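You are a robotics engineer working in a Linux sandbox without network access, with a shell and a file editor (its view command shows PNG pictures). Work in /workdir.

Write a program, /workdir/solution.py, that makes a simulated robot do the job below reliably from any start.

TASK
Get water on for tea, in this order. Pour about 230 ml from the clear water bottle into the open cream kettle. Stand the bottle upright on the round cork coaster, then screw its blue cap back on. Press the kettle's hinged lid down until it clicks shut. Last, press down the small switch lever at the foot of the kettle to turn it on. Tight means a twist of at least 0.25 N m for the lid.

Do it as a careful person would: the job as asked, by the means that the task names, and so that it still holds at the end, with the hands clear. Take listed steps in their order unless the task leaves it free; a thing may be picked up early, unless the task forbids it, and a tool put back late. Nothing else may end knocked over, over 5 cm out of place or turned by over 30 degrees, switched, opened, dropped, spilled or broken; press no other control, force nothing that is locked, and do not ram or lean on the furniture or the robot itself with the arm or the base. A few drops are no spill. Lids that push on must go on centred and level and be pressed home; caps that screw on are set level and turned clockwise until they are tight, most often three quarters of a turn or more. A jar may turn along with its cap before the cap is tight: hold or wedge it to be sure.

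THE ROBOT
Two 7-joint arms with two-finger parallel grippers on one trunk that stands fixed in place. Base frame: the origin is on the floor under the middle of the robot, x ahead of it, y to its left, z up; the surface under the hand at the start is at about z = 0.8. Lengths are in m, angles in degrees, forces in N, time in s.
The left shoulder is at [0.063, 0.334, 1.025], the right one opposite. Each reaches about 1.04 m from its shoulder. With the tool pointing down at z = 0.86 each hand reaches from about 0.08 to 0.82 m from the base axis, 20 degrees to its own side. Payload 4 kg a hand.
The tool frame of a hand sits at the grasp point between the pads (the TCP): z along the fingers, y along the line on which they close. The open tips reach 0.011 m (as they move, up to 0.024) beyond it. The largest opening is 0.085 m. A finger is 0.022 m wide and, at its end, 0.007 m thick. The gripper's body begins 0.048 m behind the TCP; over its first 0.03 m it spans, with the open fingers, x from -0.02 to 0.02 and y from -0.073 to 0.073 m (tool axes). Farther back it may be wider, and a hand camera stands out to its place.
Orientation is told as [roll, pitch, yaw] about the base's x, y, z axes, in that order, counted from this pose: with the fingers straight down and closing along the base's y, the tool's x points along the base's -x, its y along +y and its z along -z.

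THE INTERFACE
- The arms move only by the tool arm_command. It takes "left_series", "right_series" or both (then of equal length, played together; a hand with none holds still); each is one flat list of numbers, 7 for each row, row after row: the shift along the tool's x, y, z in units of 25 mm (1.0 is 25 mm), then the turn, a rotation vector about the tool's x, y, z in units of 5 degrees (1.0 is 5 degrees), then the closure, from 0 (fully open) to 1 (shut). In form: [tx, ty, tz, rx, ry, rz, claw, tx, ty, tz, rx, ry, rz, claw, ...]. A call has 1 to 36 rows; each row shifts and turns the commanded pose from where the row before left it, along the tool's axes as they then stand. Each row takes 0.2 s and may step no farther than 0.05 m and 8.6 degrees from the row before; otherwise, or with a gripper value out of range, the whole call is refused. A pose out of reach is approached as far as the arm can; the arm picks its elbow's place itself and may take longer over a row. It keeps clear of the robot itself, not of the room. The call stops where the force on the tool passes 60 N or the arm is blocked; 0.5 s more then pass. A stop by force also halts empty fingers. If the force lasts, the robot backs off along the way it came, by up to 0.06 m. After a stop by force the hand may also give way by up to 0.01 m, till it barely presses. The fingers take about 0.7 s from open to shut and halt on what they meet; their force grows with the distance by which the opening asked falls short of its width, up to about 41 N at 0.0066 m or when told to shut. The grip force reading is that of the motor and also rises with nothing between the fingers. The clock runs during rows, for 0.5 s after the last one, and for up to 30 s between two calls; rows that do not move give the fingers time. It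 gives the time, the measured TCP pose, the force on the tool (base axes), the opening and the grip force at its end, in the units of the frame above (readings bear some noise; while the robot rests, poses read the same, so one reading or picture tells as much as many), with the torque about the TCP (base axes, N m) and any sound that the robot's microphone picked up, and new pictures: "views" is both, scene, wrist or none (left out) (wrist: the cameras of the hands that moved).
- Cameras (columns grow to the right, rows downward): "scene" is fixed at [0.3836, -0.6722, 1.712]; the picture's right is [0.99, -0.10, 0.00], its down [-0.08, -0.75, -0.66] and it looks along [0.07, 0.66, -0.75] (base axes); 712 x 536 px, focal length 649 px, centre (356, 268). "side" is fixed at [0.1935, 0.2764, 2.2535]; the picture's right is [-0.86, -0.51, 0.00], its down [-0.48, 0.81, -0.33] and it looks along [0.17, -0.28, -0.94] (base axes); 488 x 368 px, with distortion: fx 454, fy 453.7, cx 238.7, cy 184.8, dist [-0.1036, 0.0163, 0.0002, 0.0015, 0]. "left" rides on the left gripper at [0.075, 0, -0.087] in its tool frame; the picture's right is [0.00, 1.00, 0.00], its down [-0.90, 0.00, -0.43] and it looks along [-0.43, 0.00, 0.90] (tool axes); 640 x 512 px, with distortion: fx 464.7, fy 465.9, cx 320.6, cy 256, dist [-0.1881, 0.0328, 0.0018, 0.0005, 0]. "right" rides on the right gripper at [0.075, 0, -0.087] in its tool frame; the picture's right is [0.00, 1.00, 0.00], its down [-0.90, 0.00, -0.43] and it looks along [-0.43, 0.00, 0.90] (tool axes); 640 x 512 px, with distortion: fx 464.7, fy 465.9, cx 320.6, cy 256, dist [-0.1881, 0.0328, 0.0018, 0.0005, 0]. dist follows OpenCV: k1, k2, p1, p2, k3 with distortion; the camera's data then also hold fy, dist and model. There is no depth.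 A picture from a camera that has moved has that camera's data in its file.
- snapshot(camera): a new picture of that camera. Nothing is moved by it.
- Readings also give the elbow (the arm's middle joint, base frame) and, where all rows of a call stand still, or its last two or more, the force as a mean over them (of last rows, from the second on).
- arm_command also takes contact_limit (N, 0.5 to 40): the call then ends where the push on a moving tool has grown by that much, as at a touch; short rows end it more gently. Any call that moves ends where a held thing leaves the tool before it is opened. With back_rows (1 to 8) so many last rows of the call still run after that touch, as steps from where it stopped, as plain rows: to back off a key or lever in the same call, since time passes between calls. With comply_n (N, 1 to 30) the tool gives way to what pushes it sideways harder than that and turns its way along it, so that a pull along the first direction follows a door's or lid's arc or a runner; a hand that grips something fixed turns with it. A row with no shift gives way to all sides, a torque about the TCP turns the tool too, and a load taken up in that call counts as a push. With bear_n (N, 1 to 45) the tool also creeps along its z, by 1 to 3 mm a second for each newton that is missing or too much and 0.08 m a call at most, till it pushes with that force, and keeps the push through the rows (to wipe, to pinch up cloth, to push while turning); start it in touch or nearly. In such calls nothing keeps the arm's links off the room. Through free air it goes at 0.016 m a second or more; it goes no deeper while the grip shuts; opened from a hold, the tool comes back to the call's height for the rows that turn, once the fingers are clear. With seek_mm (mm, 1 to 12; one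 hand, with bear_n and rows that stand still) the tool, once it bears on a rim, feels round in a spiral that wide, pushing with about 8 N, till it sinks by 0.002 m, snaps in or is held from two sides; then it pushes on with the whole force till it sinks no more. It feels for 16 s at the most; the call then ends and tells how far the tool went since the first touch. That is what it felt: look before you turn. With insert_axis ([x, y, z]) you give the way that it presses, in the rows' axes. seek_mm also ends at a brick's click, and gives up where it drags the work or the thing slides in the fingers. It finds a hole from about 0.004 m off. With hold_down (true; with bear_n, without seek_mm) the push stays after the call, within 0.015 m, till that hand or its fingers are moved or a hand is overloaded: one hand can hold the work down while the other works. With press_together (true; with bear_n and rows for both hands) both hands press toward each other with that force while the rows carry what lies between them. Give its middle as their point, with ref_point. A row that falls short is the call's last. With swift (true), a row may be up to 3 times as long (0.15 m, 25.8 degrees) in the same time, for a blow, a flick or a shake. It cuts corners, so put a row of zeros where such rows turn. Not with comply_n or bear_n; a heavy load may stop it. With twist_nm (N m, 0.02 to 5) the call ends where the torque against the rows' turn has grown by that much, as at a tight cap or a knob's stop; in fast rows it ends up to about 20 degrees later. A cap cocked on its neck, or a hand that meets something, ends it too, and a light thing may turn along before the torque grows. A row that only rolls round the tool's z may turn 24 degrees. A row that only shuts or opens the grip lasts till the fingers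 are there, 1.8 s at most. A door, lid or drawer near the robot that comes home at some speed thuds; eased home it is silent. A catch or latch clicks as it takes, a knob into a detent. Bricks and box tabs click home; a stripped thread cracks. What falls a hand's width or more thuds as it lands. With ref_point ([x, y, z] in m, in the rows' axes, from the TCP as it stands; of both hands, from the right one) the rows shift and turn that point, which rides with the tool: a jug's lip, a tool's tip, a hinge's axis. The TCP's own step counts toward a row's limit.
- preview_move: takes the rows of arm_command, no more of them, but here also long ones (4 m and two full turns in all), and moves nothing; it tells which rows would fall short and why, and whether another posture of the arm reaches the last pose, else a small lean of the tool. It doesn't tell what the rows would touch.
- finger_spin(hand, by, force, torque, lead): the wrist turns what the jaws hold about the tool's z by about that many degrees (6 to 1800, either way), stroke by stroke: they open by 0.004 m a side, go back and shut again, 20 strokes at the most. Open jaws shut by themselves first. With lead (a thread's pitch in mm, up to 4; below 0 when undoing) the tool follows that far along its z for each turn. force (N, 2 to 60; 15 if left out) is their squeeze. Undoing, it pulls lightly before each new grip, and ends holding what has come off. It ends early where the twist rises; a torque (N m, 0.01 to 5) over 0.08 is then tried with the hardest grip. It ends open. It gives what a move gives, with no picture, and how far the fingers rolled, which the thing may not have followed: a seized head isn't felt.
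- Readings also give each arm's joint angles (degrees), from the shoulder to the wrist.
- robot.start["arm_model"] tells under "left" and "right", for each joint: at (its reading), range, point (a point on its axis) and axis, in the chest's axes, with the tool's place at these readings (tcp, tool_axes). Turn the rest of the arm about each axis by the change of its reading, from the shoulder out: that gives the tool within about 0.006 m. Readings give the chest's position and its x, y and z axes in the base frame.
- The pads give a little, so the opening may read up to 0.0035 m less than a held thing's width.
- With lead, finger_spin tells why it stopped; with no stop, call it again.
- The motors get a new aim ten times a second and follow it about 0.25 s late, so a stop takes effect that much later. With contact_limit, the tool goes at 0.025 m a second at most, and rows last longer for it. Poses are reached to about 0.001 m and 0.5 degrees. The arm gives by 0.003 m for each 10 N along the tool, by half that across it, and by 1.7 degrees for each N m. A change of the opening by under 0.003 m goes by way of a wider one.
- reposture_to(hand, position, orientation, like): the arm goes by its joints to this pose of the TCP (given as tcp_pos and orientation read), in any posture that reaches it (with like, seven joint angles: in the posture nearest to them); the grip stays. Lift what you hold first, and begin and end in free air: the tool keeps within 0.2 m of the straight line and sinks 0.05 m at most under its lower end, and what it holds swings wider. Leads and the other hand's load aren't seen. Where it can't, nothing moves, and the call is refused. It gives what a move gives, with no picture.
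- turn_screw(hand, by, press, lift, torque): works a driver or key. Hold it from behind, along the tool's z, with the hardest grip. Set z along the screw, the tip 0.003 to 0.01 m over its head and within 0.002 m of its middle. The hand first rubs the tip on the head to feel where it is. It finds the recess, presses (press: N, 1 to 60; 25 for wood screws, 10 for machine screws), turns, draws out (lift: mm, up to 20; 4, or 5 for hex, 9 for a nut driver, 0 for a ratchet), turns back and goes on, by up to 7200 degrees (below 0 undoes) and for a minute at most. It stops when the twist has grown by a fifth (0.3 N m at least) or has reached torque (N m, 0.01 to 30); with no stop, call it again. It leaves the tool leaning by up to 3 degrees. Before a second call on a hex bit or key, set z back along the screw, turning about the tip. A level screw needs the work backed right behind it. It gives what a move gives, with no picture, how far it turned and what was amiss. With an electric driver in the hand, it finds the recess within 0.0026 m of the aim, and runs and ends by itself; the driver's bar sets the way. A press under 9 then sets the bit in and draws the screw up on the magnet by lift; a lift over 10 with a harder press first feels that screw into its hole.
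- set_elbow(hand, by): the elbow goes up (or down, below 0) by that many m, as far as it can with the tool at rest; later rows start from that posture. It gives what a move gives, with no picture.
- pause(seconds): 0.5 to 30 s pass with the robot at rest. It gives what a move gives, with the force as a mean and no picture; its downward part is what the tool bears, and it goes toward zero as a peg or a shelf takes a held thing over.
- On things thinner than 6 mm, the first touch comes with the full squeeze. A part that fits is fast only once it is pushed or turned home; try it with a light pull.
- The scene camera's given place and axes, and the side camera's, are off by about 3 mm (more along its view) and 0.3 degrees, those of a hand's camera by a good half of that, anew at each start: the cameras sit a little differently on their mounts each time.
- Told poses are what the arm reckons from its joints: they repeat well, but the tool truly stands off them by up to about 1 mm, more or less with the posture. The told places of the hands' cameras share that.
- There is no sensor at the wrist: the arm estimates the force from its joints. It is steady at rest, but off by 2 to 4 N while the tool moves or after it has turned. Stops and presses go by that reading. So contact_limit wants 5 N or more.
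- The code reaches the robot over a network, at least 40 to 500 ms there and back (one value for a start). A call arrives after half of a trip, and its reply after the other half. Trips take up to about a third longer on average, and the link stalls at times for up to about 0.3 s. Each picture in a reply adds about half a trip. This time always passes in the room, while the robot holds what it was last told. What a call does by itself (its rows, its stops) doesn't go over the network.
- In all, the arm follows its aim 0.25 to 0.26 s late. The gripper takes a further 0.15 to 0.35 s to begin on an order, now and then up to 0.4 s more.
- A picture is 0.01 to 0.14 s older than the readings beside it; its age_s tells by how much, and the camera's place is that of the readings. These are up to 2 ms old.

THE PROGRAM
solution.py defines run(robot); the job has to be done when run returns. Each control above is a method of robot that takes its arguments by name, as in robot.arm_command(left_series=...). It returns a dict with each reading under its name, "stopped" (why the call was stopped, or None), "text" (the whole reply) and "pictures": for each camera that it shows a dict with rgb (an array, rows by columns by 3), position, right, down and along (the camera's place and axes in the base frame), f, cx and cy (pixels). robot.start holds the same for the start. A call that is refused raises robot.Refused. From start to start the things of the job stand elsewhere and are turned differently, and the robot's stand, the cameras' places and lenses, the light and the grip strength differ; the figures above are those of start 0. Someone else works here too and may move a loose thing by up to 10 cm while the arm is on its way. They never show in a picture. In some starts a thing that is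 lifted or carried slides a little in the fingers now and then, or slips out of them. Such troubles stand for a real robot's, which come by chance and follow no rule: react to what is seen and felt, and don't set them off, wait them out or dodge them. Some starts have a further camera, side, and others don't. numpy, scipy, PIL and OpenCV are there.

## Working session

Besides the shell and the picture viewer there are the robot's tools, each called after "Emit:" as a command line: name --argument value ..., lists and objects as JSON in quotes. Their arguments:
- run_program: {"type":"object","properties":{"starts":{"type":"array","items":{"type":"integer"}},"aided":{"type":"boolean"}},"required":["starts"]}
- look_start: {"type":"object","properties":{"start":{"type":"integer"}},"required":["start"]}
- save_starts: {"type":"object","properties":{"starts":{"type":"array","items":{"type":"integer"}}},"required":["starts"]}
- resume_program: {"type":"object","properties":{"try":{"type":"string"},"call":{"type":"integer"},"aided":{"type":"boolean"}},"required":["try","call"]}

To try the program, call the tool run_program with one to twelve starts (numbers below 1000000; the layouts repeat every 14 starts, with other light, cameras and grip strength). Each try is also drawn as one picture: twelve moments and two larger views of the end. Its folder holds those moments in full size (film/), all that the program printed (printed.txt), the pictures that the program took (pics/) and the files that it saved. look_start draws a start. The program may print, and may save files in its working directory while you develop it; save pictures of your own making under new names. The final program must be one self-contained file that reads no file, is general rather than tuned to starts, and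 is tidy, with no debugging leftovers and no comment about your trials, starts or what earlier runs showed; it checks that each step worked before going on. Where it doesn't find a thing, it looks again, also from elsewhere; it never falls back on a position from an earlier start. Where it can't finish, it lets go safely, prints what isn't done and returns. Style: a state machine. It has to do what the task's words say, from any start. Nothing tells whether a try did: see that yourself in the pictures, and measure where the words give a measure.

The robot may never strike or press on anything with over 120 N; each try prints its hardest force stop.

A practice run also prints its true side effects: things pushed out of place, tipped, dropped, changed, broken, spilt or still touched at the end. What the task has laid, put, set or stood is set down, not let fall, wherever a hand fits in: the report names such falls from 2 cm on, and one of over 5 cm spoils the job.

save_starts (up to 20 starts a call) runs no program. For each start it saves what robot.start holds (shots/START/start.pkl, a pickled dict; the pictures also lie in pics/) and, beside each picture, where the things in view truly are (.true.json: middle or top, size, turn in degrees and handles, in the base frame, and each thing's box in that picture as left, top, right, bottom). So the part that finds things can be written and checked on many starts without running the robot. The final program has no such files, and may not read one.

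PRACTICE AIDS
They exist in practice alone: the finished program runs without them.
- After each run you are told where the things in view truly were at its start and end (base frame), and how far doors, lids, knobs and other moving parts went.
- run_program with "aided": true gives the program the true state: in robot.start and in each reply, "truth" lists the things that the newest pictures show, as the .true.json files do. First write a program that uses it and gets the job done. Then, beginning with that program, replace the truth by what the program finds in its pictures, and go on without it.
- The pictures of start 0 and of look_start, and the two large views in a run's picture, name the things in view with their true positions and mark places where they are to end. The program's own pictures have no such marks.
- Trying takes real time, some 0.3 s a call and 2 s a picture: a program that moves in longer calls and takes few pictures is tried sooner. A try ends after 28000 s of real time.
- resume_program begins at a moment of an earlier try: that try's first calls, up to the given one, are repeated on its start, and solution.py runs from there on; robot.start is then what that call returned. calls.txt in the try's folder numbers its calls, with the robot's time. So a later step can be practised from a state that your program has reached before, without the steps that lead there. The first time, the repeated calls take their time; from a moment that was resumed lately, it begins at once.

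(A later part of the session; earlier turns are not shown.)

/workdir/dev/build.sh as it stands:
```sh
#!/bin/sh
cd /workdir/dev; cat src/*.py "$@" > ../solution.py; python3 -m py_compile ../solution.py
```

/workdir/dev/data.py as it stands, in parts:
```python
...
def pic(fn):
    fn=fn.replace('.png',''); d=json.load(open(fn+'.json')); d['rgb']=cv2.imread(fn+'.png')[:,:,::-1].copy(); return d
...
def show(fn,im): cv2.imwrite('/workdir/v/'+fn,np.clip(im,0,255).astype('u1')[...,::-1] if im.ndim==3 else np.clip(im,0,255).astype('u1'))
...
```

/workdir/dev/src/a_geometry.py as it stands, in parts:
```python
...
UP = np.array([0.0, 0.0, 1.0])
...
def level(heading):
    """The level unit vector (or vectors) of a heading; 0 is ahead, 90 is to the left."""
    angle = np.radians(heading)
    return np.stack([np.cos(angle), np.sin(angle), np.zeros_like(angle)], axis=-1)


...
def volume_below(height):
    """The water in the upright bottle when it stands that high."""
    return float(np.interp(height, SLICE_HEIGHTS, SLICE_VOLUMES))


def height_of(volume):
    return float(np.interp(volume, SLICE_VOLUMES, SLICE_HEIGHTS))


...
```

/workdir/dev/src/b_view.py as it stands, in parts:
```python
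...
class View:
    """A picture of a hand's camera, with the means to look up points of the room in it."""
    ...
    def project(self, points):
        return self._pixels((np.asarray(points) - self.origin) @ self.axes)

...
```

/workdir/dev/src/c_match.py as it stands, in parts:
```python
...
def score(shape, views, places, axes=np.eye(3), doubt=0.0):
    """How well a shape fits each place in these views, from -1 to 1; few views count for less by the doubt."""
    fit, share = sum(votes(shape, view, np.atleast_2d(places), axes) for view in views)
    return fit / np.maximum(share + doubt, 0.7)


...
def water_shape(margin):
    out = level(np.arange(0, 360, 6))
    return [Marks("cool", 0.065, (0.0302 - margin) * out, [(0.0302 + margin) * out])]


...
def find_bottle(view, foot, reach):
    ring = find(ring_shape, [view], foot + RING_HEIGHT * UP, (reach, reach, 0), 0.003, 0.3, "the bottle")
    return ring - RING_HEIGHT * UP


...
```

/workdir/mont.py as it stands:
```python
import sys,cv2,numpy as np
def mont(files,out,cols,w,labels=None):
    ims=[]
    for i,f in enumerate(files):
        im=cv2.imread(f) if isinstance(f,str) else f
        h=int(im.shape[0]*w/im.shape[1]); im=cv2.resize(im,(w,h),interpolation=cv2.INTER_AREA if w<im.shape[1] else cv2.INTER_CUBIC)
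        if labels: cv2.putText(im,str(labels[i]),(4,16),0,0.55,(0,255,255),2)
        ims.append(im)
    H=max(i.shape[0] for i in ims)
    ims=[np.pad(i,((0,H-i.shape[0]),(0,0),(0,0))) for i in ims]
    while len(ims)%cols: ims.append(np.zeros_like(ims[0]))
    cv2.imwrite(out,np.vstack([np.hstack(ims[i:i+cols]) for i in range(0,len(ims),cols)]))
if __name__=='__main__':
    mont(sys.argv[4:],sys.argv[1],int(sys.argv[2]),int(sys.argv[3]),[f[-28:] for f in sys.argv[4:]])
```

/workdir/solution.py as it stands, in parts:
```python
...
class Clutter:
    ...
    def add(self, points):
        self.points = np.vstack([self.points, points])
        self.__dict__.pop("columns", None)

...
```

View /workdir/v/g58.png

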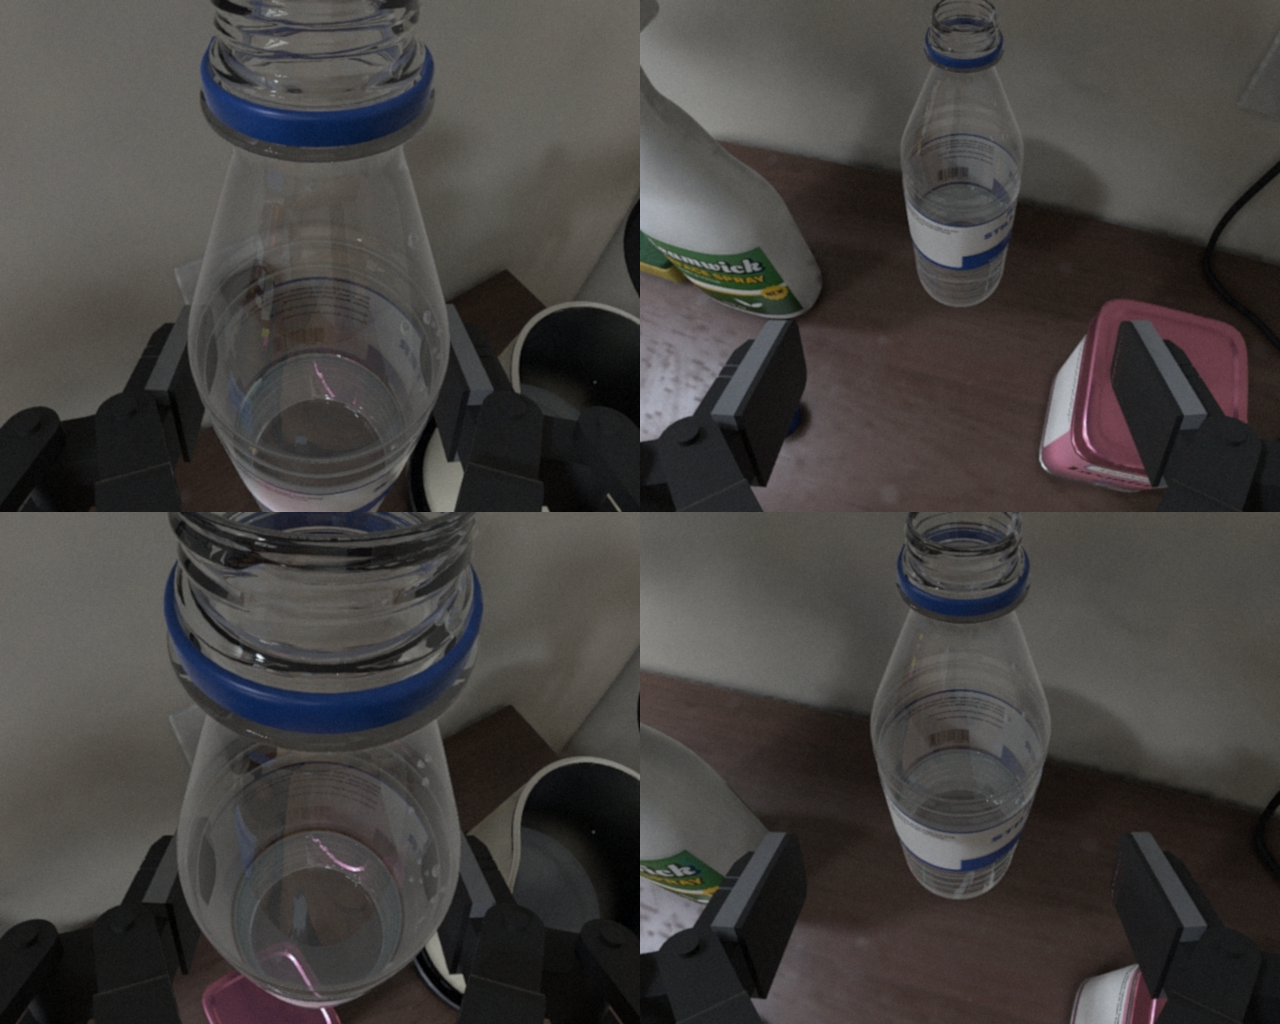

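```bash
cd /workdir; cat dev/data.py | head -40; cat dev/t58.py | head -60; sed -n '/== take_bottle after call 90/,/== pour/p' runs/032_start58/log.txt | grep -E "search ring|snap|TRUTH" | head
```

```text
import sys,glob,json,pickle,os,time,warnings
warnings.filterwarnings('ignore')
sys.path.insert(0,'/workdir')
for f in sorted(glob.glob('/workdir/dev/src/*.py')): exec(compile(open(f).read(),f,'exec'))
from mont import mont
np.set_printoptions(suppress=True,precision=4,linewidth=200)
def pic(fn):
    fn=fn.replace('.png',''); d=json.load(open(fn+'.json')); d['rgb']=cv2.imread(fn+'.png')[:,:,::-1].copy(); return d
def survey(s):
    d=f'/workdir/runs/{"010" if s in (1,6) else "011"}_start{s}'
    f=sorted(x for x in glob.glob(d+'/pics/*.png') if x.endswith(('left.png','right.png')) and '/000_' not in x)
    return [View(pic(x),.085) for x in f]
def truth(s):
    th={}
    for f in glob.glob(f'/workdir/shots/{s}/pics/*.true.json'):
        for t in json.load(open(f))['things']: th[t['name']]=t
    k=np.array(th['kettle']['centre'][:2])+[0,.034]; off=np.round((k-[.55,-.25])/.05)*.05
    return dict(bottle=np.array(th['water bottle']['centre'][:2]),coaster=np.array(th['coaster'].get('top',th['coaster'].get('centre'))[:2]),kettle=k,cap=off+[.53,.17],off=off)
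def show(fn,im): cv2.imwrite('/workdir/v/'+fn,np.clip(im,0,255).astype('u1')[...,::-1] if im.ndim==3 else np.clip(im,0,255).astype('u1'))
def toolpose(v):
    """tool pose from a view, by the nominal mount"""
    c2t=(np.array([[0,1,0],[-1,0,0],[0,0,1]])@turn([0,1,0],CAMERA_PITCH)).T
    R=v.axes@c2t.T; return v.origin-R@CAMERA_MOUNT,R
import re
def snaps(run):
    """(state, side, file, opening, following log lines) for each snapshot of a run"""
    d='/workdir/runs/'+run; out=[]; st=None; w={'l':.085,'r':.085}; pos={}
    files={s:[f for f in sorted(glob.glob(d+f'/pics/*_{s}.png')) if '/000_' not in f] for s in('left','right','scene','side')}
    L=open(d+'/log.txt').read().split('\n'); tr={}
    for i,l in enumerate(L):
        if l.startswith('=='): st=l.split()[1]
        m=re.match(r'\d+ \w+ ([lr]) t [\d.]+ (\[.*?\]) w ([\d.]+)',l)
        if m: w[m[1]]=float(m[3]); pos[m[1]]=np.array(eval(m[2]))
        m=re.match(r'\d+ snap (\w+)',l)
        if m:
            j=i+1
            while j<len(L) and L[j].startswith('  '): j+=1
            for x in L[i+1:j]:
                t=re.match(r' +TRUTH (.*?) \[.*-> (\[.*?\])',x)
                if t: tr[t[1]]=np.array(eval(t[2]))
from t55 import *
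D=[[h for h in held(run)][:5] for run in runs('031')]
def mk(Ro,Ri,zo,zi,span,k):
    def shape(margin):
        a=np.linspace(-span,span,25); out=level(180+a); c=np.cos(np.radians(a))[:,None]
        away=out-k*c*UP; away/=np.linalg.norm(away,axis=1)[:,None]
        outer,inner=Ro*out-zo*c*UP,Ri*out+zi*UP
        if margin>.002: return [Marks('blue',.25,(outer+inner)/2,[outer+margin*away,inner-margin*away])]
        m=.5*margin
        return [Marks('blue',.6,e-s*away,[e+s*away]) for e,s in((outer,m),(inner,-m))]
    return shape
for name,sh in [('old',ring_shape)]+[(p,mk(*p)) for p in [(.0156,.014,.0015,.0015,90,.65),(.0156,.0145,.0015,.0015,90,.65),(.0156,.0145,.0018,.0018,100,.65),(.0156,.015,.002,.0015,100,.65),(.0158,.0145,.0018,.0018,80,.65)]]:
    E=[];f_=[]
    for H in D:
        e=[]
        for st,f,v,p,R,T in H:
            g=v.in_frame(p,R@aim(0,35).T); pl,fit=search(sh,[g],np.array([.004,0,.07]),(.021,.006,.024),.003); f_.append(fit)
            lean=np.radians(T[4]-35); x=T[0]*np.cos(lean)-T[2]*np.sin(lean); e.append(pl[[0,2]]*1000-[x,T[2]+94.5])
        E.append(e)
    E=np.array(E); print(name,'bias',E.mean((0,1)).round(1),'between',E.mean(1).std(0).round(1),'within',(E-E.mean(1)[:,None]).std((0,1)).round(2),'max',np.abs(E-E[:,:1]).max((0,1)).round(1),'fit',np.min(f_).round(2),np.mean(f_).round(2))
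94 snap right
    search ring_shape [0.6665 0.1307 1.001 ] fit 0.75 d [ 2.5 -1.3  0. ]
96 snap right
    search ring_shape [0.6667 0.1301 1.001 ] fit 0.67 d [ 0.2 -0.6  0. ]
98 snap right
    search ring_shape [0.668 0.13  1.001] fit 0.69 d [ 1.3 -0.2  0. ]
101 snap right
103 snap right
      TRUTH water bottle [0.669, 0.13, 0.907] -> [0.667, 0.129, 0.924] 1
105 snap right
```

```bash
cd /workdir/dev; cat > t59.py <<'E'
from data import *
def prof(files,xy,z0,op=.085):
    for f in files:
        v=View(pic(f),op)
        ring=find_bottle(v,np.array([*xy,z0]),.02)
        zs=np.arange(.045,.095,.001)
        s=score(water_shape(.001),[v],ring+zs[:,None]*UP)
        k=np.argsort(-s)[:3]
        print(f[-28:],[(round(volume_below(zs[i])),round(s[i],2)) for i in k])
d='/workdir/runs/032_start58/pics/'
prof([d+'118_right.png',d+'121_right.png',d+'123_right.png'],(.667,.13),.8)
E
python3 t59.py; sed -n '/== stand_bottle/,$p' ../runs/032_start58/log.txt | grep -E "snap|search" | tail -5; ls ../runs/032_start58/pics | tail -8
```

```text
2_start58/pics/118_right.png [(171, np.float64(0.37)), (209, np.float64(0.34)), (174, np.float64(0.34))]
2_start58/pics/121_right.png [(206, np.float64(0.35)), (209, np.float64(0.34)), (174, np.float64(0.33))]
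2_start58/pics/123_right.png [(197, np.float64(0.59)), (195, np.float64(0.58)), (200, np.float64(0.54))]
    search coaster_shape [0.4086 0.294  0.8   ] fit 0.87 d [0. 0. 0.]
131 snap left
    search ring_shape [0.4052 0.2951 1.007 ] fit 0.76 d [-3.4  1.1  0. ]
132 snap left
    search coaster_shape [0.409  0.2936 0.8   ] fit 0.73 d [ 0.4 -0.4  0. ]
152_left.json
152_left.png
154_left.json
154_left.png
160_left.json
160_left.png
161_left.json
161_left.png
```

```bash
cd /workdir/dev; cat > t59.py <<'E'
from data import *
d='/workdir/runs/032_start58/pics/'
ims=[]
for f in ('121_right.png','123_right.png','126_right.png'):
    v=View(pic(d+f),.085 if f<'126' else .06)
    ring=np.array([.6675,.130,.8])
    im=np.clip(v.rgb*1.8,0,255).astype('u1').copy()
    for ml,c in((173,(255,0,0)),(200,(0,255,0))):
        for p in v.project(ring+height_of(ml)*UP+.0302*level(np.arange(0,360,20))): cv2.circle(im,(int(p[0]),int(p[1])),1,c,-1)
    c=v.project(ring+.065*UP).astype(int); r=110
    x0=np.clip(c[0]-r,0,640-2*r); y0=np.clip(c[1]-r,0,512-2*r)
    ims.append(cv2.resize(im[y0:y0+2*r,x0:x0+2*r],(520,520),interpolation=cv2.INTER_CUBIC))
show('g58b.png',np.hstack(ims))
E
python3 t59.py
```

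```text
(no output)
```

View /workdir/v/g58b.png

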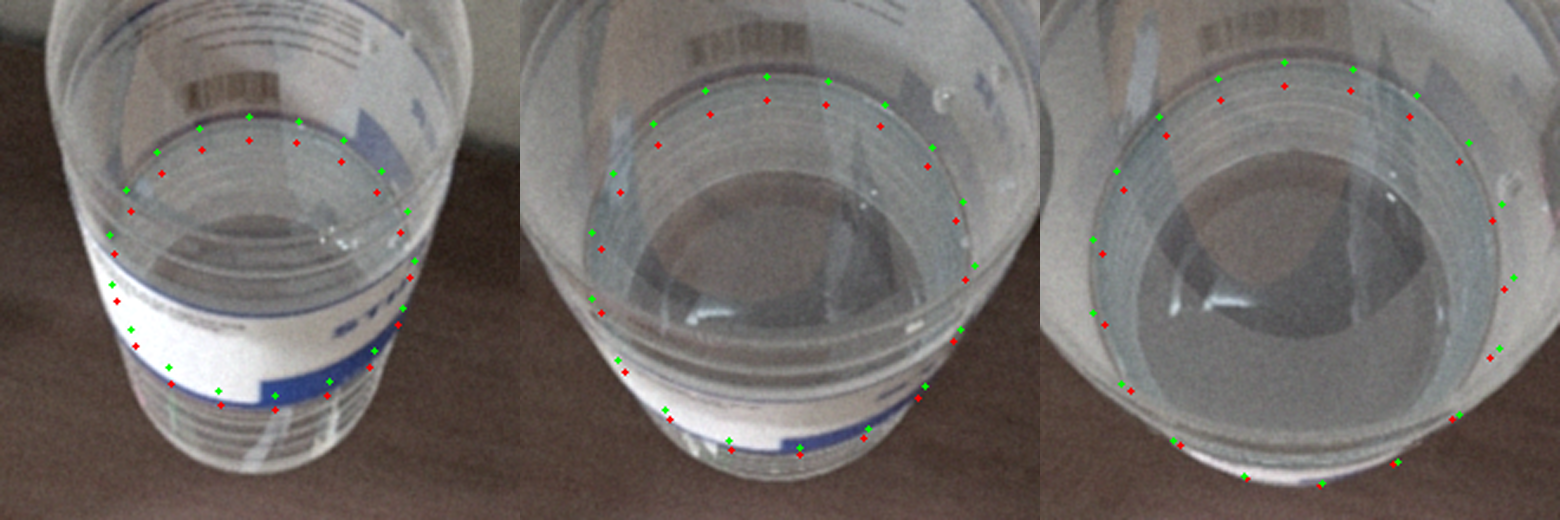

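```bash
cd /workdir; cat dev/mc.sh; cat dev/src/d_clutter.py; (cd dev; timeout 560 ./mc.sh 2>&1 | tail -40)
```

```text
#!/bin/bash
cd /workdir/dev; export OMP_NUM_THREADS=1
python3 dry.py all $(seq 0 ${1:-79}) > d1.txt 2>&1 & python3 dry.py all $(seq 100 $((100+${1:-79}))) > d2.txt 2>&1; wait
cat d1.txt d2.txt | tr -d "'," > mc.txt; grep -c bottle mc.txt; grep -A1 'SETBACK\|Error' mc.txt | grep -v '^--' | cut -c1-200; echo; grep -- ': -[1-9][0-9]' mc.txt | sed -E 's/\[[a-z_ ]*\] \{/{/' | cut -c1-220

# ---------------------------------------------------------------- mapping the clutter

FLAT_CAMERA = np.array([[230.0, 0, 175], [0, 230, 135], [0, 0, 1]])
FLAT_SIZE = (350, 270)


def stereo_points(view, others):
    """Points of the room at which other views match a view's texture, found by a sweep through depth."""
    rays = np.dstack([*np.meshgrid(*map(np.arange, FLAT_SIZE)), np.ones(FLAT_SIZE[::-1])])
    rays = rays @ np.linalg.inv(FLAT_CAMERA).T
    flat = [each.sample(each.soft, each.origin + rays @ each.axes.T) for each in (view, *others)]
    rays = rays @ view.axes.T

    def window(image):
        return cv2.boxFilter(image, -1, (5, 5))

    def moments(image):
        whole = window(np.isfinite(image).astype(np.float32)) > 0.99
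        image = cv2.patchNaNs(image.copy(), 0)
        mean = window(image)
        return image, mean, whole / np.sqrt(np.abs(window(image * image) - mean * mean) + 3e-4)

    image, mean, gain = moments(flat[0])
    nearness = np.linspace(1 / 0.85, 1 / 0.2, 120)
    fits = np.empty((len(nearness), *image.shape), np.float32)
    for fit, inverse in zip(fits, nearness):
        first = second = np.zeros_like(image)
        for other, picture in zip(others, flat[1:]):
            plane = other.axes.T @ (view.axes + inverse * np.outer(view.origin - other.origin, UP))
            warped = cv2.warpPerspective(picture, FLAT_CAMERA @ plane @ np.linalg.inv(FLAT_CAMERA), FLAT_SIZE,
                                         flags=cv2.INTER_LINEAR | cv2.WARP_INVERSE_MAP, borderValue=np.nan)
            image2, mean2, gain2 = moments(warped)
            match = (window(image * image2) - mean * mean2) * gain * gain2
            first, second = np.maximum(first, match), np.maximum(second, np.minimum(first, match))
        fit[:] = (first + second) / 2
    best, top = fits.argmax(axis=0), fits.max(axis=0)
    fits[np.abs(np.arange(len(nearness), dtype=np.int16)[:, None, None] - best.astype(np.int16)) <= 4] = 0
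    sure = (top > 0.75) & (top > fits.max(axis=0) + 0.05)
    return view.origin + rays[sure] / nearness[best[sure], None]


def neighbours(points, radius):
    return cKDTree(points).query_ball_point(points, radius, return_length=True)


def map_clutter(sweeps):
    """The points above the table on which three views agree, without specks; a sweep is a camera's row of views."""
    clouds = []
    for views in sweeps:
        for view in views:
            others = sorted(views, key=lambda other: np.linalg.norm(other.origin - view.origin))[1:4]
            points = stereo_points(view, others)
            clouds.append(points[points[:, 2] > TABLE_Z + 0.025])
    points = np.vstack(clouds)
    votes = sum(cKDTree(cloud).query(points, distance_upper_bound=0.005)[0] < np.inf for cloud in clouds)
    cells = np.unique(np.round(points[votes >= 3] / 0.004), axis=0) * 0.004
    cells = cells[neighbours(cells, 0.013) >= 16]
    return cells[(cells[:, 2] < TABLE_Z + 0.13) | (neighbours(cells, 0.03) >= 40)]


class Clutter:
    """What stands on the table, as columns under the mapped points, and the wall behind them."""

    def __init__(self, points):
        self.points = points
        self.wall_x = np.percentile(points[:, 0], 98) if len(points) else np.inf

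    def remove(self, place, radius, height):
        inside = np.linalg.norm((self.points - place)[:, :2], axis=1) < radius
        self.points = self.points[~(inside & (self.points[:, 2] < place[2] + height))]
        self.__dict__.pop("columns", None)

    def add(self, points):
        self.points = np.vstack([self.points, points])
        self.__dict__.pop("columns", None)

    @cached_property
    def columns(self):
        layers = [self.points, [[0, 0, 0]]]
        for height in np.arange(TABLE_Z + 0.02, 1.2, 0.008):
            feet = np.unique(self.points[self.points[:, 2] > height, :2], axis=0)
            layers.append(np.column_stack([feet, np.full(len(feet), height)]))
        return cKDTree(np.vstack(layers))

    def clearance(self, poses, spheres):
        """The least room that the spheres of a hand have on the way through these poses."""
        centres = np.array([place + spheres[:, :3] @ axes.T for place, axes in along(poses, 0.02, 10)])
        room = np.minimum(self.columns.query(centres, distance_upper_bound=0.1)[0], self.wall_x - centres[..., 0])
        return (room - spheres[:, 3]).min()

160

7 [[0.05 0.0] (bottle [0.68 0.14]) (coaster [0.47 0.31])] [60 -120 50 -40] {stand_bottle/r/mast: -59} 8
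```

```bash
cd /workdir; dev/build.sh; awk 'length>120' solution.py; python3 - <<'E'
import ast,re
s=open('/workdir/solution.py').read(); t=ast.parse(s)
names=set()
for n in ast.walk(t):
    if isinstance(n,(ast.FunctionDef,ast.ClassDef)): names.add(n.name)
    elif isinstance(n,ast.Assign):
        for x in n.targets:
            for y in ast.walk(x):
                if isinstance(y,ast.Name): names.add(y.id)
                if isinstance(y,ast.Attribute): names.add(y.attr)
    elif isinstance(n,(ast.Import,ast.ImportFrom)):
        for a in n.names: names.add(a.asname or a.name)
print([n for n in names if len(re.findall(r'\b'+n+r'\b',s))<2])
E
dev/build.sh dbg.py
```

```text
[]
```

Emit:
run_program --starts '[136,137,138,139,140,141,142,143,144,145,146,147]'

```text
start 136: the program ran to its end; ended at 348 s after 142 calls; force stops 0; side effects: none; picture: runs/033_start136/film.png
truly, at the start (base frame, m): water bottle middle [0.812, 0.177, 0.906], turned 130.0 degrees; kettle middle [0.65, -0.234, 0.914], turned -90.0 degrees; coaster top [0.598, 0.355, 0.806], turned -138.0 degrees; kettle lid middle [0.65, -0.255, 1.072], turned to 82.0 degrees (shut 0.0, open 82.0); kettle switch middle [0.553, -0.258, 0.838], turned to 0.0 degrees (shut 0.0, open 14.0)
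truly, at the end (base frame, m): water bottle middle [0.596, 0.352, 0.912], turned 159.0 degrees; kettle middle [0.65, -0.234, 0.914], turned -90.0 degrees; coaster top [0.598, 0.355, 0.806], turned -138.0 degrees; kettle lid middle [0.651, -0.206, 1.015], turned to -0.0 degrees (shut 0.0, open 82.0); kettle switch middle [0.554, -0.257, 0.828], turned to 14.0 degrees (shut 0.0, open 14.0); lid middle [0.596, 0.352, 1.016], turned -164.0 degrees
truly, parts that move: kettle lid turns from 0 (shut) to 82 (open) degrees: 82 at the start, -0 to 82 on the way, -0 at the end; kettle switch turns from 0 (shut) to 14 (open) degrees: 0 at the start, 0 to 14 on the way, 14 at the end; spray bottle trigger turns from 0 (shut) to 20 (open) degrees: -0 at the start, -0 to -0 on the way, -0 at the end; top sideboard drawer slides from 0 (shut) to 308 (open) mm: 0 at the start, 0 to 0 on the way, 0 at the end; right sideboard door turns from 0 (shut) to 108 (open) degrees: 0 at the start, 0 to 0 on the way, 0 at the end

start 137: the program ran to its end; ended at 335 s after 144 calls; force stops 0; side effects: none; picture: runs/033_start137/film.png
truly, at the start (base frame, m): water bottle middle [0.696, -0.037, 0.906], turned 100.0 degrees; kettle middle [0.55, -0.284, 0.914], turned -90.0 degrees; coaster top [0.444, 0.284, 0.806], turned 66.0 degrees; kettle lid middle [0.55, -0.305, 1.072], turned to 82.0 degrees (shut 0.0, open 82.0); kettle switch middle [0.453, -0.308, 0.838], turned to 0.0 degrees (shut 0.0, open 14.0); spray bottle trigger middle [0.62, 0.267, 1.025], turned to -0.0 degrees (shut 0.0, open 20.0); lid middle [0.58, -0.04, 0.907], turned -90.0 degrees; tumbler middle [0.43, 0.1, 0.846], turned -90.0 degrees; mug middle [0.44, -0.04, 0.847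], turned -120.0 degrees
truly, at the end (base frame, m): water bottle middle [0.448, 0.281, 0.912], turned 148.0 degrees; kettle middle [0.55, -0.284, 0.914], turned -90.0 degrees; coaster top [0.444, 0.285, 0.806], turned 65.0 degrees; kettle lid middle [0.551, -0.256, 1.015], turned to -0.0 degrees (shut 0.0, open 82.0); kettle switch middle [0.454, -0.307, 0.828], turned to 14.0 degrees (shut 0.0, open 14.0); lid middle [0.448, 0.281, 1.016], turned -79.0 degrees; spray bottle trigger middle [0.62, 0.267, 1.025], turned to -0.0 degrees (shut 0.0, open 20.0); dish cloth middle [0.521, 0.539, 0.801], its own corners [[0.36, 0.692, 0.801], [0.368, 0.389, 0.802], [0.672, 0.392, 0.801], [0.664, 0.694, 0.803]], 100% lying open; first commentary volume middle [0.633, 0.473, 1.602], turned -90.0 degrees; kettle base middle [0.55, -0.252, 0.811], turned -90.0 degrees; hymnal middle [0.613, 0.338, 1.57], turned -90.0 degrees; daily readings book middle [0.618, 0.363, 1.582], turned -90.0 degrees; second commentary volume middle [0.633, 0.436, 1.602], turned -90.0 degrees
truly, parts that move: kettle lid turns from 0 (shut) to 82 (open) degrees: 82 at the start, -0 to 82 on the way, -0 at the end; kettle switch turns from 0 (shut) to 14 (open) degrees: 0 at the start, 0 to 14 on the way, 14 at the end; spray bottle trigger turns from 0 (shut) to 20 (open) degrees: -0 at the start, -0 to -0 on the way, -0 at the end; top sideboard drawer slides from 0 (shut) to 308 (open) mm: 0 at the start, 0 to 0 on the way, 0 at the end

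start 138: the program ran to its end; ended at 346 s after 143 calls; force stops 0; side effects: none; picture: runs/033_start138/film.png
truly, at the start (base frame, m): water bottle middle [0.61, 0.206, 0.906], turned 136.0 degrees; kettle middle [0.55, -0.184, 0.914], turned -90.0 degrees; coaster top [0.43, 0.398, 0.806], turned 17.0 degrees; kettle lid middle [0.551, -0.205, 1.072], turned to 82.0 degrees (shut 0.0, open 82.0); kettle switch middle [0.453, -0.208, 0.838], turned to 0.0 degrees (shut 0.0, open 14.0); spray bottle trigger middle [0.62, 0.367, 1.025], turned to -0.0 degrees (shut 0.0, open 20.0); teaspoon middle [0.385, -0.05, 0.807], turned -85.0 degrees; tumbler middle [0.43, 0.2, 0.846], turned -90.0 degrees; lid middle [0.58, 0.06, 0.907], turned -90.0 degrees; mug middle [0.44, 0.06, 0.847], turned -120.0 degrees
truly, at the end (base frame, m): water bottle middle [0.433, 0.397, 0.912], turned 173.0 degrees; kettle middle [0.55, -0.184, 0.914], turned -90.0 degrees; coaster top [0.43, 0.398, 0.806], turned 17.0 degrees; kettle lid middle [0.551, -0.156, 1.015], turned to -0.0 degrees (shut 0.0, open 82.0); kettle switch middle [0.454, -0.207, 0.829], turned to 14.0 degrees (shut 0.0, open 14.0); lid middle [0.433, 0.397, 1.016], turned -151.0 degrees; spray bottle trigger middle [0.62, 0.367, 1.025], turned to -0.0 degrees (shut 0.0, open 20.0); hymnal middle [0.613, 0.438, 1.57], turned -90.0 degrees; bookend middle [0.62, 0.378, 1.56], turned -90.0 degrees; spray bottle middle [0.62, 0.33, 0.935], turned -90.0 degrees; second commentary volume middle [0.633, 0.536, 1.602], turned -90.0 degrees; first commentary volume middle [0.633, 0.573, 1.602], turned -90.0 degrees; coaster middle [0.43, 0.398, 0.803], turned 17.0 degrees; dish cloth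 middle [0.521, 0.639, 0.801], its own corners [[0.36, 0.792, 0.801], [0.368, 0.489, 0.802], [0.672, 0.492, 0.801], [0.664, 0.794, 0.803]], 100% lying open
truly, parts that move: kettle lid turns from 0 (shut) to 82 (open) degrees: 82 at the start, -0 to 82 on the way, -0 at the end; kettle switch turns from 0 (shut) to 14 (open) degrees: 0 at the start, 0 to 14 on the way, 14 at the end; spray bottle trigger turns from 0 (shut) to 20 (open) degrees: -0 at the start, -0 to -0 on the way, -0 at the end; top sideboard drawer slides from 0 (shut) to 308 (open) mm: 0 at the start, 0 to 0 on the way, 0 at the end

start 139: the program ran to its end; ended at 376 s after 144 calls; force stops 0; side effects: none; picture: runs/033_start139/film.png
truly, at the start (base frame, m): water bottle middle [0.745, 0.015, 0.906], turned -173.0 degrees; kettle middle [0.6, -0.283, 0.914], turned -90.0 degrees; coaster top [0.499, 0.287, 0.806], turned 32.0 degrees; kettle lid middle [0.601, -0.305, 1.072], turned to 82.0 degrees (shut 0.0, open 82.0); kettle switch middle [0.503, -0.307, 0.838], turned to 0.0 degrees (shut 0.0, open 14.0); teaspoon middle [0.435, -0.15, 0.807], turned -85.0 degrees
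truly, at the end (base frame, m): water bottle middle [0.501, 0.287, 0.912], turned -115.0 degrees; kettle middle [0.6, -0.283, 0.914], turned -90.0 degrees; coaster top [0.499, 0.288, 0.806], turned 32.0 degrees; kettle lid middle [0.601, -0.255, 1.015], turned to -0.0 degrees (shut 0.0, open 82.0); kettle switch middle [0.504, -0.307, 0.829], turned to 14.0 degrees (shut 0.0, open 14.0); lid middle [0.501, 0.287, 1.016], turned -90.0 degrees; bookend middle [0.67, 0.616, 1.56], turned -90.0 degrees; spray bottle trigger middle [0.67, 0.267, 1.025], turned to -0.0 degrees (shut 0.0, open 20.0); dish cloth middle [0.571, 0.539, 0.801], its own corners [[0.41, 0.692, 0.801], [0.418, 0.389, 0.802], [0.722, 0.392, 0.801], [0.714, 0.694, 0.803]], 100% lying open
truly, parts that move: kettle lid turns from 0 (shut) to 82 (open) degrees: 82 at the start, -0 to 82 on the way, -0 at the end; kettle switch turns from 0 (shut) to 14 (open) degrees: 0 at the start, 0 to 14 on the way, 14 at the end; spray bottle trigger turns from 0 (shut) to 20 (open) degrees: -0 at the start, -0 to -0 on the way, -0 at the end; top sideboard drawer slides from 0 (shut) to 308 (open) mm: 0 at the start, 0 to 0 on the way, 0 at the end

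start 140: the program ran to its end; ended at 370 s after 146 calls; force stops 0; side effects: none; picture: runs/033_start140/film.png
truly, at the start (base frame, m): water bottle middle [0.716, -0.034, 0.906], turned 76.0 degrees; kettle middle [0.55, -0.283, 0.914], turned -90.0 degrees; coaster top [0.428, 0.259, 0.806], turned 89.0 degrees; kettle lid middle [0.551, -0.305, 1.072], turned to 82.0 degrees (shut 0.0, open 82.0); kettle switch middle [0.453, -0.307, 0.838], turned to 0.0 degrees (shut 0.0, open 14.0); spray bottle trigger middle [0.62, 0.267, 1.025], turned to -0.0 degrees (shut 0.0, open 20.0); tumbler middle [0.43, 0.1, 0.846], turned -90.0 degrees; lid middle [0.58, -0.04, 0.907], turned -90.0 degrees; mug middle [0.44, -0.04, 0.847], turned -120.0 degrees; spray bottle middle [0.62, 0.23, 0.935], turned -90.0 degrees
truly, at the end (base frame, m): water bottle middle [0.432, 0.256, 0.912], turned 151.0 degrees; kettle middle [0.55, -0.283, 0.914], turned -90.0 degrees; coaster top [0.428, 0.259, 0.806], turned 89.0 degrees; kettle lid middle [0.551, -0.255, 1.015], turned to -0.0 degrees (shut 0.0, open 82.0); kettle switch middle [0.454, -0.307, 0.828], turned to 14.0 degrees (shut 0.0, open 14.0); lid middle [0.432, 0.256, 1.016], turned -97.0 degrees; dish cloth middle [0.521, 0.539, 0.801], its own corners [[0.36, 0.692, 0.801], [0.368, 0.389, 0.802], [0.672, 0.392, 0.801], [0.664, 0.694, 0.803]], 100% lying open; kettle base middle [0.55, -0.252, 0.811], turned -90.0 degrees; hymnal middle [0.613, 0.338, 1.57], turned -90.0 degrees; daily readings book middle [0.618, 0.364, 1.582], turned -90.0 degrees
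truly, parts that move: kettle lid turns from 0 (shut) to 82 (open) degrees: 82 at the start, -0 to 82 on the way, -0 at the end; kettle switch turns from 0 (shut) to 14 (open) degrees: 0 at the start, 0 to 14 on the way, 14 at the end; spray bottle trigger turns from 0 (shut) to 20 (open) degrees: -0 at the start, -0 to -0 on the way, -0 at the end; top sideboard drawer slides from 0 (shut) to 308 (open) mm: 0 at the start, 0 to 0 on the way, 0 at the end; right sideboard door turns from 0 (shut) to 108 (open) degrees: 0 at the start, 0 to 0 on the way, 0 at the end

start 141: the program ran to its end; ended at 395 s after 144 calls; force stops 0; side effects: none; picture: runs/033_start141/film.png
truly, at the start (base frame, m): water bottle middle [0.773, 0.127, 0.906], turned -108.0 degrees; kettle middle [0.65, -0.234, 0.914], turned -90.0 degrees; coaster top [0.476, 0.31, 0.806], turned -93.0 degrees; kettle lid middle [0.65, -0.255, 1.072], turned to 82.0 degrees (shut 0.0, open 82.0); kettle switch middle [0.553, -0.258, 0.838], turned to 0.0 degrees (shut 0.0, open 14.0)
truly, at the end (base frame, m): water bottle middle [0.48, 0.312, 0.912], turned -73.0 degrees; kettle middle [0.65, -0.234, 0.914], turned -90.0 degrees; coaster top [0.477, 0.313, 0.806], turned -92.0 degrees; kettle lid middle [0.651, -0.206, 1.015], turned to -0.0 degrees (shut 0.0, open 82.0); kettle switch middle [0.554, -0.257, 0.828], turned to 14.0 degrees (shut 0.0, open 14.0); lid middle [0.48, 0.312, 1.016], turned -81.0 degrees; spray bottle trigger middle [0.72, 0.317, 1.025], turned to -0.0 degrees (shut 0.0, open 20.0)
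truly, parts that move: kettle lid turns from 0 (shut) to 82 (open) degrees: 82 at the start, -0 to 82 on the way, -0 at the end; kettle switch turns from 0 (shut) to 14 (open) degrees: 0 at the start, 0 to 14 on the way, 14 at the end; spray bottle trigger turns from 0 (shut) to 20 (open) degrees: -0 at the start, -0 to -0 on the way, -0 at the end; top sideboard drawer slides from 0 (shut) to 308 (open) mm: 0 at the start, 0 to 0 on the way, 0 at the end; right sideboard door turns from 0 (shut) to 108 (open) degrees: 0 at the start, 0 to 0 on the way, 0 at the end

start 142: the program ran to its end; ended at 364 s after 141 calls; force stops 0; side effects: none; picture: runs/033_start142/film.png
truly, at the start (base frame, m): water bottle middle [0.669, 0.131, 0.906], turned 5.0 degrees; kettle middle [0.55, -0.234, 0.914], turned -90.0 degrees; coaster top [0.408, 0.293, 0.806], turned -109.0 degrees; kettle lid middle [0.55, -0.255, 1.072], turned to 82.0 degrees (shut 0.0, open 82.0); kettle switch middle [0.453, -0.258, 0.838], turned to 0.0 degrees (shut 0.0, open 14.0); lid middle [0.58, 0.01, 0.907], turned -90.0 degrees; mug middle [0.44, 0.01, 0.847], turned -120.0 degrees; tumbler middle [0.43, 0.15, 0.846], turned -90.0 degrees; teaspoon middle [0.385, -0.1, 0.807], turned -85.0 degrees; tea tin middle [0.58, 0.01, 0.856], turned -90.0 degrees
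truly, at the end (base frame, m): water bottle middle [0.411, 0.285, 0.912], turned 35.0 degrees; kettle middle [0.55, -0.234, 0.914], turned -90.0 degrees; coaster top [0.408, 0.294, 0.806], turned -109.0 degrees; kettle lid middle [0.551, -0.206, 1.015], turned to -0.0 degrees (shut 0.0, open 82.0); kettle switch middle [0.454, -0.257, 0.828], turned to 14.0 degrees (shut 0.0, open 14.0); lid middle [0.411, 0.285, 1.016], turned -156.0 degrees; dish cloth middle [0.521, 0.589, 0.801], its own corners [[0.36, 0.742, 0.801], [0.368, 0.439, 0.802], [0.672, 0.442, 0.801], [0.664, 0.744, 0.803]], 100% lying open
truly, parts that move: kettle lid turns from 0 (shut) to 82 (open) degrees: 82 at the start, -0 to 82 on the way, -0 at the end; kettle switch turns from 0 (shut) to 14 (open) degrees: 0 at the start, 0 to 14 on the way, 14 at the end; spray bottle trigger turns from 0 (shut) to 20 (open) degrees: -0 at the start, -0 to -0 on the way, -0 at the end; top sideboard drawer slides from 0 (shut) to 308 (open) mm: 0 at the start, 0 to 0 on the way, 0 at the end; right sideboard door turns from 0 (shut) to 108 (open) degrees: 0 at the start, 0 to 0 on the way, 0 at the end

start 143: the program ran to its end; ended at 650 s after 272 calls; force stops 0; side effects: none; picture: runs/033_start143/film.png
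truly, at the start (base frame, m): water bottle middle [0.701, 0.12, 0.906], turned 88.0 degrees; kettle middle [0.65, -0.284, 0.914], turned -90.0 degrees; coaster top [0.525, 0.263, 0.806], turned -25.0 degrees; kettle lid middle [0.65, -0.305, 1.072], turned to 82.0 degrees (shut 0.0, open 82.0); kettle switch middle [0.553, -0.308, 0.838], turned to 0.0 degrees (shut 0.0, open 14.0); tumbler middle [0.53, 0.1, 0.846], turned -90.0 degrees; mug middle [0.54, -0.04, 0.847], turned -120.0 degrees; spray bottle trigger middle [0.72, 0.267, 1.025], turned to -0.0 degrees (shut 0.0, open 20.0)
truly, at the end (base frame, m): water bottle middle [0.53, 0.256, 0.912], turned 95.0 degrees; kettle middle [0.65, -0.284, 0.914], turned -90.0 degrees; coaster top [0.524, 0.264, 0.806], turned -25.0 degrees; kettle lid middle [0.651, -0.256, 1.015], turned to -0.0 degrees (shut 0.0, open 82.0); kettle switch middle [0.554, -0.307, 0.829], turned to 14.0 degrees (shut 0.0, open 14.0); lid middle [0.53, 0.256, 1.016], turned -100.0 degrees; bookend middle [0.72, 0.616, 1.56], turned -90.0 degrees
truly, parts that move: kettle lid turns from 0 (shut) to 82 (open) degrees: 82 at the start, -0 to 82 on the way, -0 at the end; kettle switch turns from 0 (shut) to 14 (open) degrees: 0 at the start, 0 to 14 on the way, 14 at the end; spray bottle trigger turns from 0 (shut) to 20 (open) degrees: -0 at the start, -0 to -0 on the way, -0 at the end; top sideboard drawer slides from 0 (shut) to 308 (open) mm: 0 at the start, 0 to 0 on the way, 0 at the end; right sideboard door turns from 0 (shut) to 108 (open) degrees: 0 at the start, 0 to 0 on the way, 0 at the end
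pour: too little has been poured
pour: too little has been poured

start 144: the program ran to its end; ended at 357 s after 141 calls; force stops 0; side effects: none; picture: runs/033_start144/film.png
truly, at the start (base frame, m): water bottle middle [0.702, 0.113, 0.906], turned -32.0 degrees; kettle middle [0.6, -0.234, 0.914], turned -90.0 degrees; coaster top [0.447, 0.356, 0.806], turned -84.0 degrees; kettle lid middle [0.6, -0.255, 1.072], turned to 82.0 degrees (shut 0.0, open 82.0); kettle switch middle [0.503, -0.258, 0.838], turned to 0.0 degrees (shut 0.0, open 14.0); tumbler middle [0.48, 0.15, 0.846], turned -90.0 degrees; spray bottle trigger middle [0.67, 0.317, 1.025], turned to -0.0 degrees (shut 0.0, open 20.0); mug middle [0.49, 0.01, 0.847], turned -120.0 degrees; teaspoon middle [0.435, -0.1, 0.807], turned -85.0 degrees; lid middle [0.63, 0.01, 0.907], turned -90.0 degrees
truly, at the end (base frame, m): water bottle middle [0.449, 0.358, 0.912], turned 36.0 degrees; kettle middle [0.6, -0.234, 0.914], turned -90.0 degrees; coaster top [0.449, 0.355, 0.806], turned -84.0 degrees; kettle lid middle [0.601, -0.206, 1.015], turned to -0.0 degrees (shut 0.0, open 82.0); kettle switch middle [0.504, -0.257, 0.828], turned to 14.0 degrees (shut 0.0, open 14.0); lid middle [0.449, 0.358, 1.016], turned -161.0 degrees; dish cloth middle [0.571, 0.589, 0.801], its own corners [[0.41, 0.742, 0.801], [0.418, 0.439, 0.802], [0.722, 0.442, 0.801], [0.714, 0.744, 0.803]], 100% lying open
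truly, parts that move: kettle lid turns from 0 (shut) to 82 (open) degrees: 82 at the start, -0 to 82 on the way, -0 at the end; kettle switch turns from 0 (shut) to 14 (open) degrees: 0 at the start, 0 to 14 on the way, 14 at the end; spray bottle trigger turns from 0 (shut) to 20 (open) degrees: -0 at the start, -0 to -0 on the way, -0 at the end; top sideboard drawer slides from 0 (shut) to 308 (open) mm: 0 at the start, 0 to 0 on the way, 0 at the end; right sideboard door turns from 0 (shut) to 108 (open) degrees: 0 at the start, 0 to 0 on the way, 0 at the end

start 145: the program ran to its end; ended at 385 s after 142 calls; force stops 0; side effects: none; picture: runs/033_start145/film.png
truly, at the start (base frame, m): water bottle middle [0.802, 0.168, 0.906], turned -47.0 degrees; kettle middle [0.65, -0.184, 0.914], turned -90.0 degrees; coaster top [0.583, 0.396, 0.806], turned 22.0 degrees; kettle lid middle [0.651, -0.205, 1.072], turned to 82.0 degrees (shut 0.0, open 82.0); kettle switch middle [0.553, -0.208, 0.838], turned to 0.0 degrees (shut 0.0, open 14.0); tumbler middle [0.53, 0.2, 0.846], turned -90.0 degrees; teaspoon middle [0.485, -0.05, 0.807], turned -85.0 degrees; mug middle [0.54, 0.06, 0.847], turned -120.0 degrees
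truly, at the end (base frame, m): water bottle middle [0.585, 0.398, 0.912], turned 4.0 degrees; kettle middle [0.65, -0.184, 0.914], turned -90.0 degrees; coaster top [0.582, 0.396, 0.806], turned 22.0 degrees; kettle lid middle [0.651, -0.156, 1.015], turned to -0.0 degrees (shut 0.0, open 82.0); kettle switch middle [0.554, -0.207, 0.828], turned to 14.0 degrees (shut 0.0, open 14.0); lid middle [0.585, 0.398, 1.016], turned -100.0 degrees
truly, parts that move: kettle lid turns from 0 (shut) to 82 (open) degrees: 82 at the start, -0 to 82 on the way, -0 at the end; kettle switch turns from 0 (shut) to 14 (open) degrees: 0 at the start, 0 to 14 on the way, 14 at the end; spray bottle trigger turns from 0 (shut) to 20 (open) degrees: -0 at the start, -0 to -0 on the way, -0 at the end; top sideboard drawer slides from 0 (shut) to 308 (open) mm: 0 at the start, 0 to 0 on the way, 0 at the end; right sideboard door turns from 0 (shut) to 108 (open) degrees: 0 at the start, 0 to 0 on the way, 0 at the end

start 146: the program ran to its end; ended at 410 s after 146 calls; force stops 0; side effects: none; picture: runs/033_start146/film.png
truly, at the start (base frame, m): water bottle middle [0.741, 0.116, 0.906], turned -107.0 degrees; kettle middle [0.6, -0.233, 0.914], turned -90.0 degrees; coaster top [0.443, 0.304, 0.806], turned -103.0 degrees; kettle lid middle [0.601, -0.255, 1.072], turned to 82.0 degrees (shut 0.0, open 82.0); kettle switch middle [0.503, -0.257, 0.838], turned to 0.0 degrees (shut 0.0, open 14.0); tumbler middle [0.48, 0.15, 0.846], turned -90.0 degrees; spray bottle trigger middle [0.67, 0.317, 1.025], turned to -0.0 degrees (shut 0.0, open 20.0); mug middle [0.49, 0.01, 0.847], turned -120.0 degrees; teaspoon middle [0.435, -0.1,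 0.807], turned -85.0 degrees; lid middle [0.63, 0.01, 0.907], turned -90.0 degrees
truly, at the end (base frame, m): water bottle middle [0.443, 0.303, 0.912], turned -56.0 degrees; kettle middle [0.6, -0.233, 0.914], turned -90.0 degrees; coaster top [0.443, 0.304, 0.806], turned -103.0 degrees; kettle lid middle [0.601, -0.205, 1.015], turned to -0.0 degrees (shut 0.0, open 82.0); kettle switch middle [0.504, -0.257, 0.828], turned to 14.0 degrees (shut 0.0, open 14.0); lid middle [0.443, 0.303, 1.016], turned -153.0 degrees; spray bottle trigger middle [0.67, 0.317, 1.025], turned to -0.0 degrees (shut 0.0, open 20.0); dish cloth middle [0.571, 0.589, 0.801], its own corners [[0.41, 0.742, 0.801], [0.418, 0.439, 0.802], [0.722, 0.442, 0.801], [0.714, 0.744, 0.803]], 100% lying open
truly, parts that move: kettle lid turns from 0 (shut) to 82 (open) degrees: 82 at the start, -0 to 82 on the way, -0 at the end; kettle switch turns from 0 (shut) to 14 (open) degrees: 0 at the start, 0 to 14 on the way, 14 at the end; spray bottle trigger turns from 0 (shut) to 20 (open) degrees: -0 at the start, -0 to -0 on the way, -0 at the end; top sideboard drawer slides from 0 (shut) to 308 (open) mm: 0 at the start, 0 to 0 on the way, 0 at the end; right sideboard door turns from 0 (shut) to 108 (open) degrees: 0 at the start, 0 to 0 on the way, 0 at the end

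start 147: the program ran to its end; ended at 500 s after 206 calls; force stops 0; side effects: none; picture: runs/033_start147/film.png
truly, at the start (base frame, m): water bottle middle [0.697, -0.008, 0.906], turned -5.0 degrees; kettle middle [0.55, -0.284, 0.914], turned -90.0 degrees; coaster top [0.466, 0.32, 0.806], turned 70.0 degrees; kettle lid middle [0.55, -0.305, 1.072], turned to 82.0 degrees (shut 0.0, open 82.0); kettle switch middle [0.453, -0.308, 0.838], turned to 0.0 degrees (shut 0.0, open 14.0); teaspoon middle [0.385, -0.15, 0.807], turned -85.0 degrees; lid middle [0.58, -0.04, 0.907], turned -90.0 degrees; mug middle [0.44, -0.04, 0.847], turned -120.0 degrees
truly, at the end (base frame, m): water bottle middle [0.468, 0.317, 0.912], turned 35.0 degrees; kettle middle [0.55, -0.284, 0.914], turned -90.0 degrees; coaster top [0.466, 0.321, 0.806], turned 70.0 degrees; kettle lid middle [0.551, -0.256, 1.015], turned to -0.0 degrees (shut 0.0, open 82.0); kettle switch middle [0.454, -0.307, 0.829], turned to 14.0 degrees (shut 0.0, open 14.0); lid middle [0.468, 0.317, 1.016], turned -160.0 degrees; dish cloth middle [0.521, 0.539, 0.801], its own corners [[0.36, 0.692, 0.801], [0.368, 0.389, 0.802], [0.672, 0.392, 0.801], [0.664, 0.694, 0.803]], 100% lying open; first commentary volume middle [0.633, 0.473, 1.602], turned -90.0 degrees; kettle base middle [0.55, -0.252, 0.811], turned -90.0 degrees; hymnal middle [0.613, 0.338, 1.57], turned -90.0 degrees; daily readings book middle [0.618, 0.363, 1.582], turned -90.0 degrees
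truly, parts that move: kettle lid turns from 0 (shut) to 82 (open) degrees: 82 at the start, -0 to 82 on the way, -0 at the end; kettle switch turns from 0 (shut) to 14 (open) degrees: 0 at the start, 0 to 14 on the way, 14 at the end; spray bottle trigger turns from 0 (shut) to 20 (open) degrees: -0 at the start, -0 to -0 on the way, -0 at the end; top sideboard drawer slides from 0 (shut) to 308 (open) mm: 0 at the start, 0 to 0 on the way, 0 at the end
pour: too little has been poured
```

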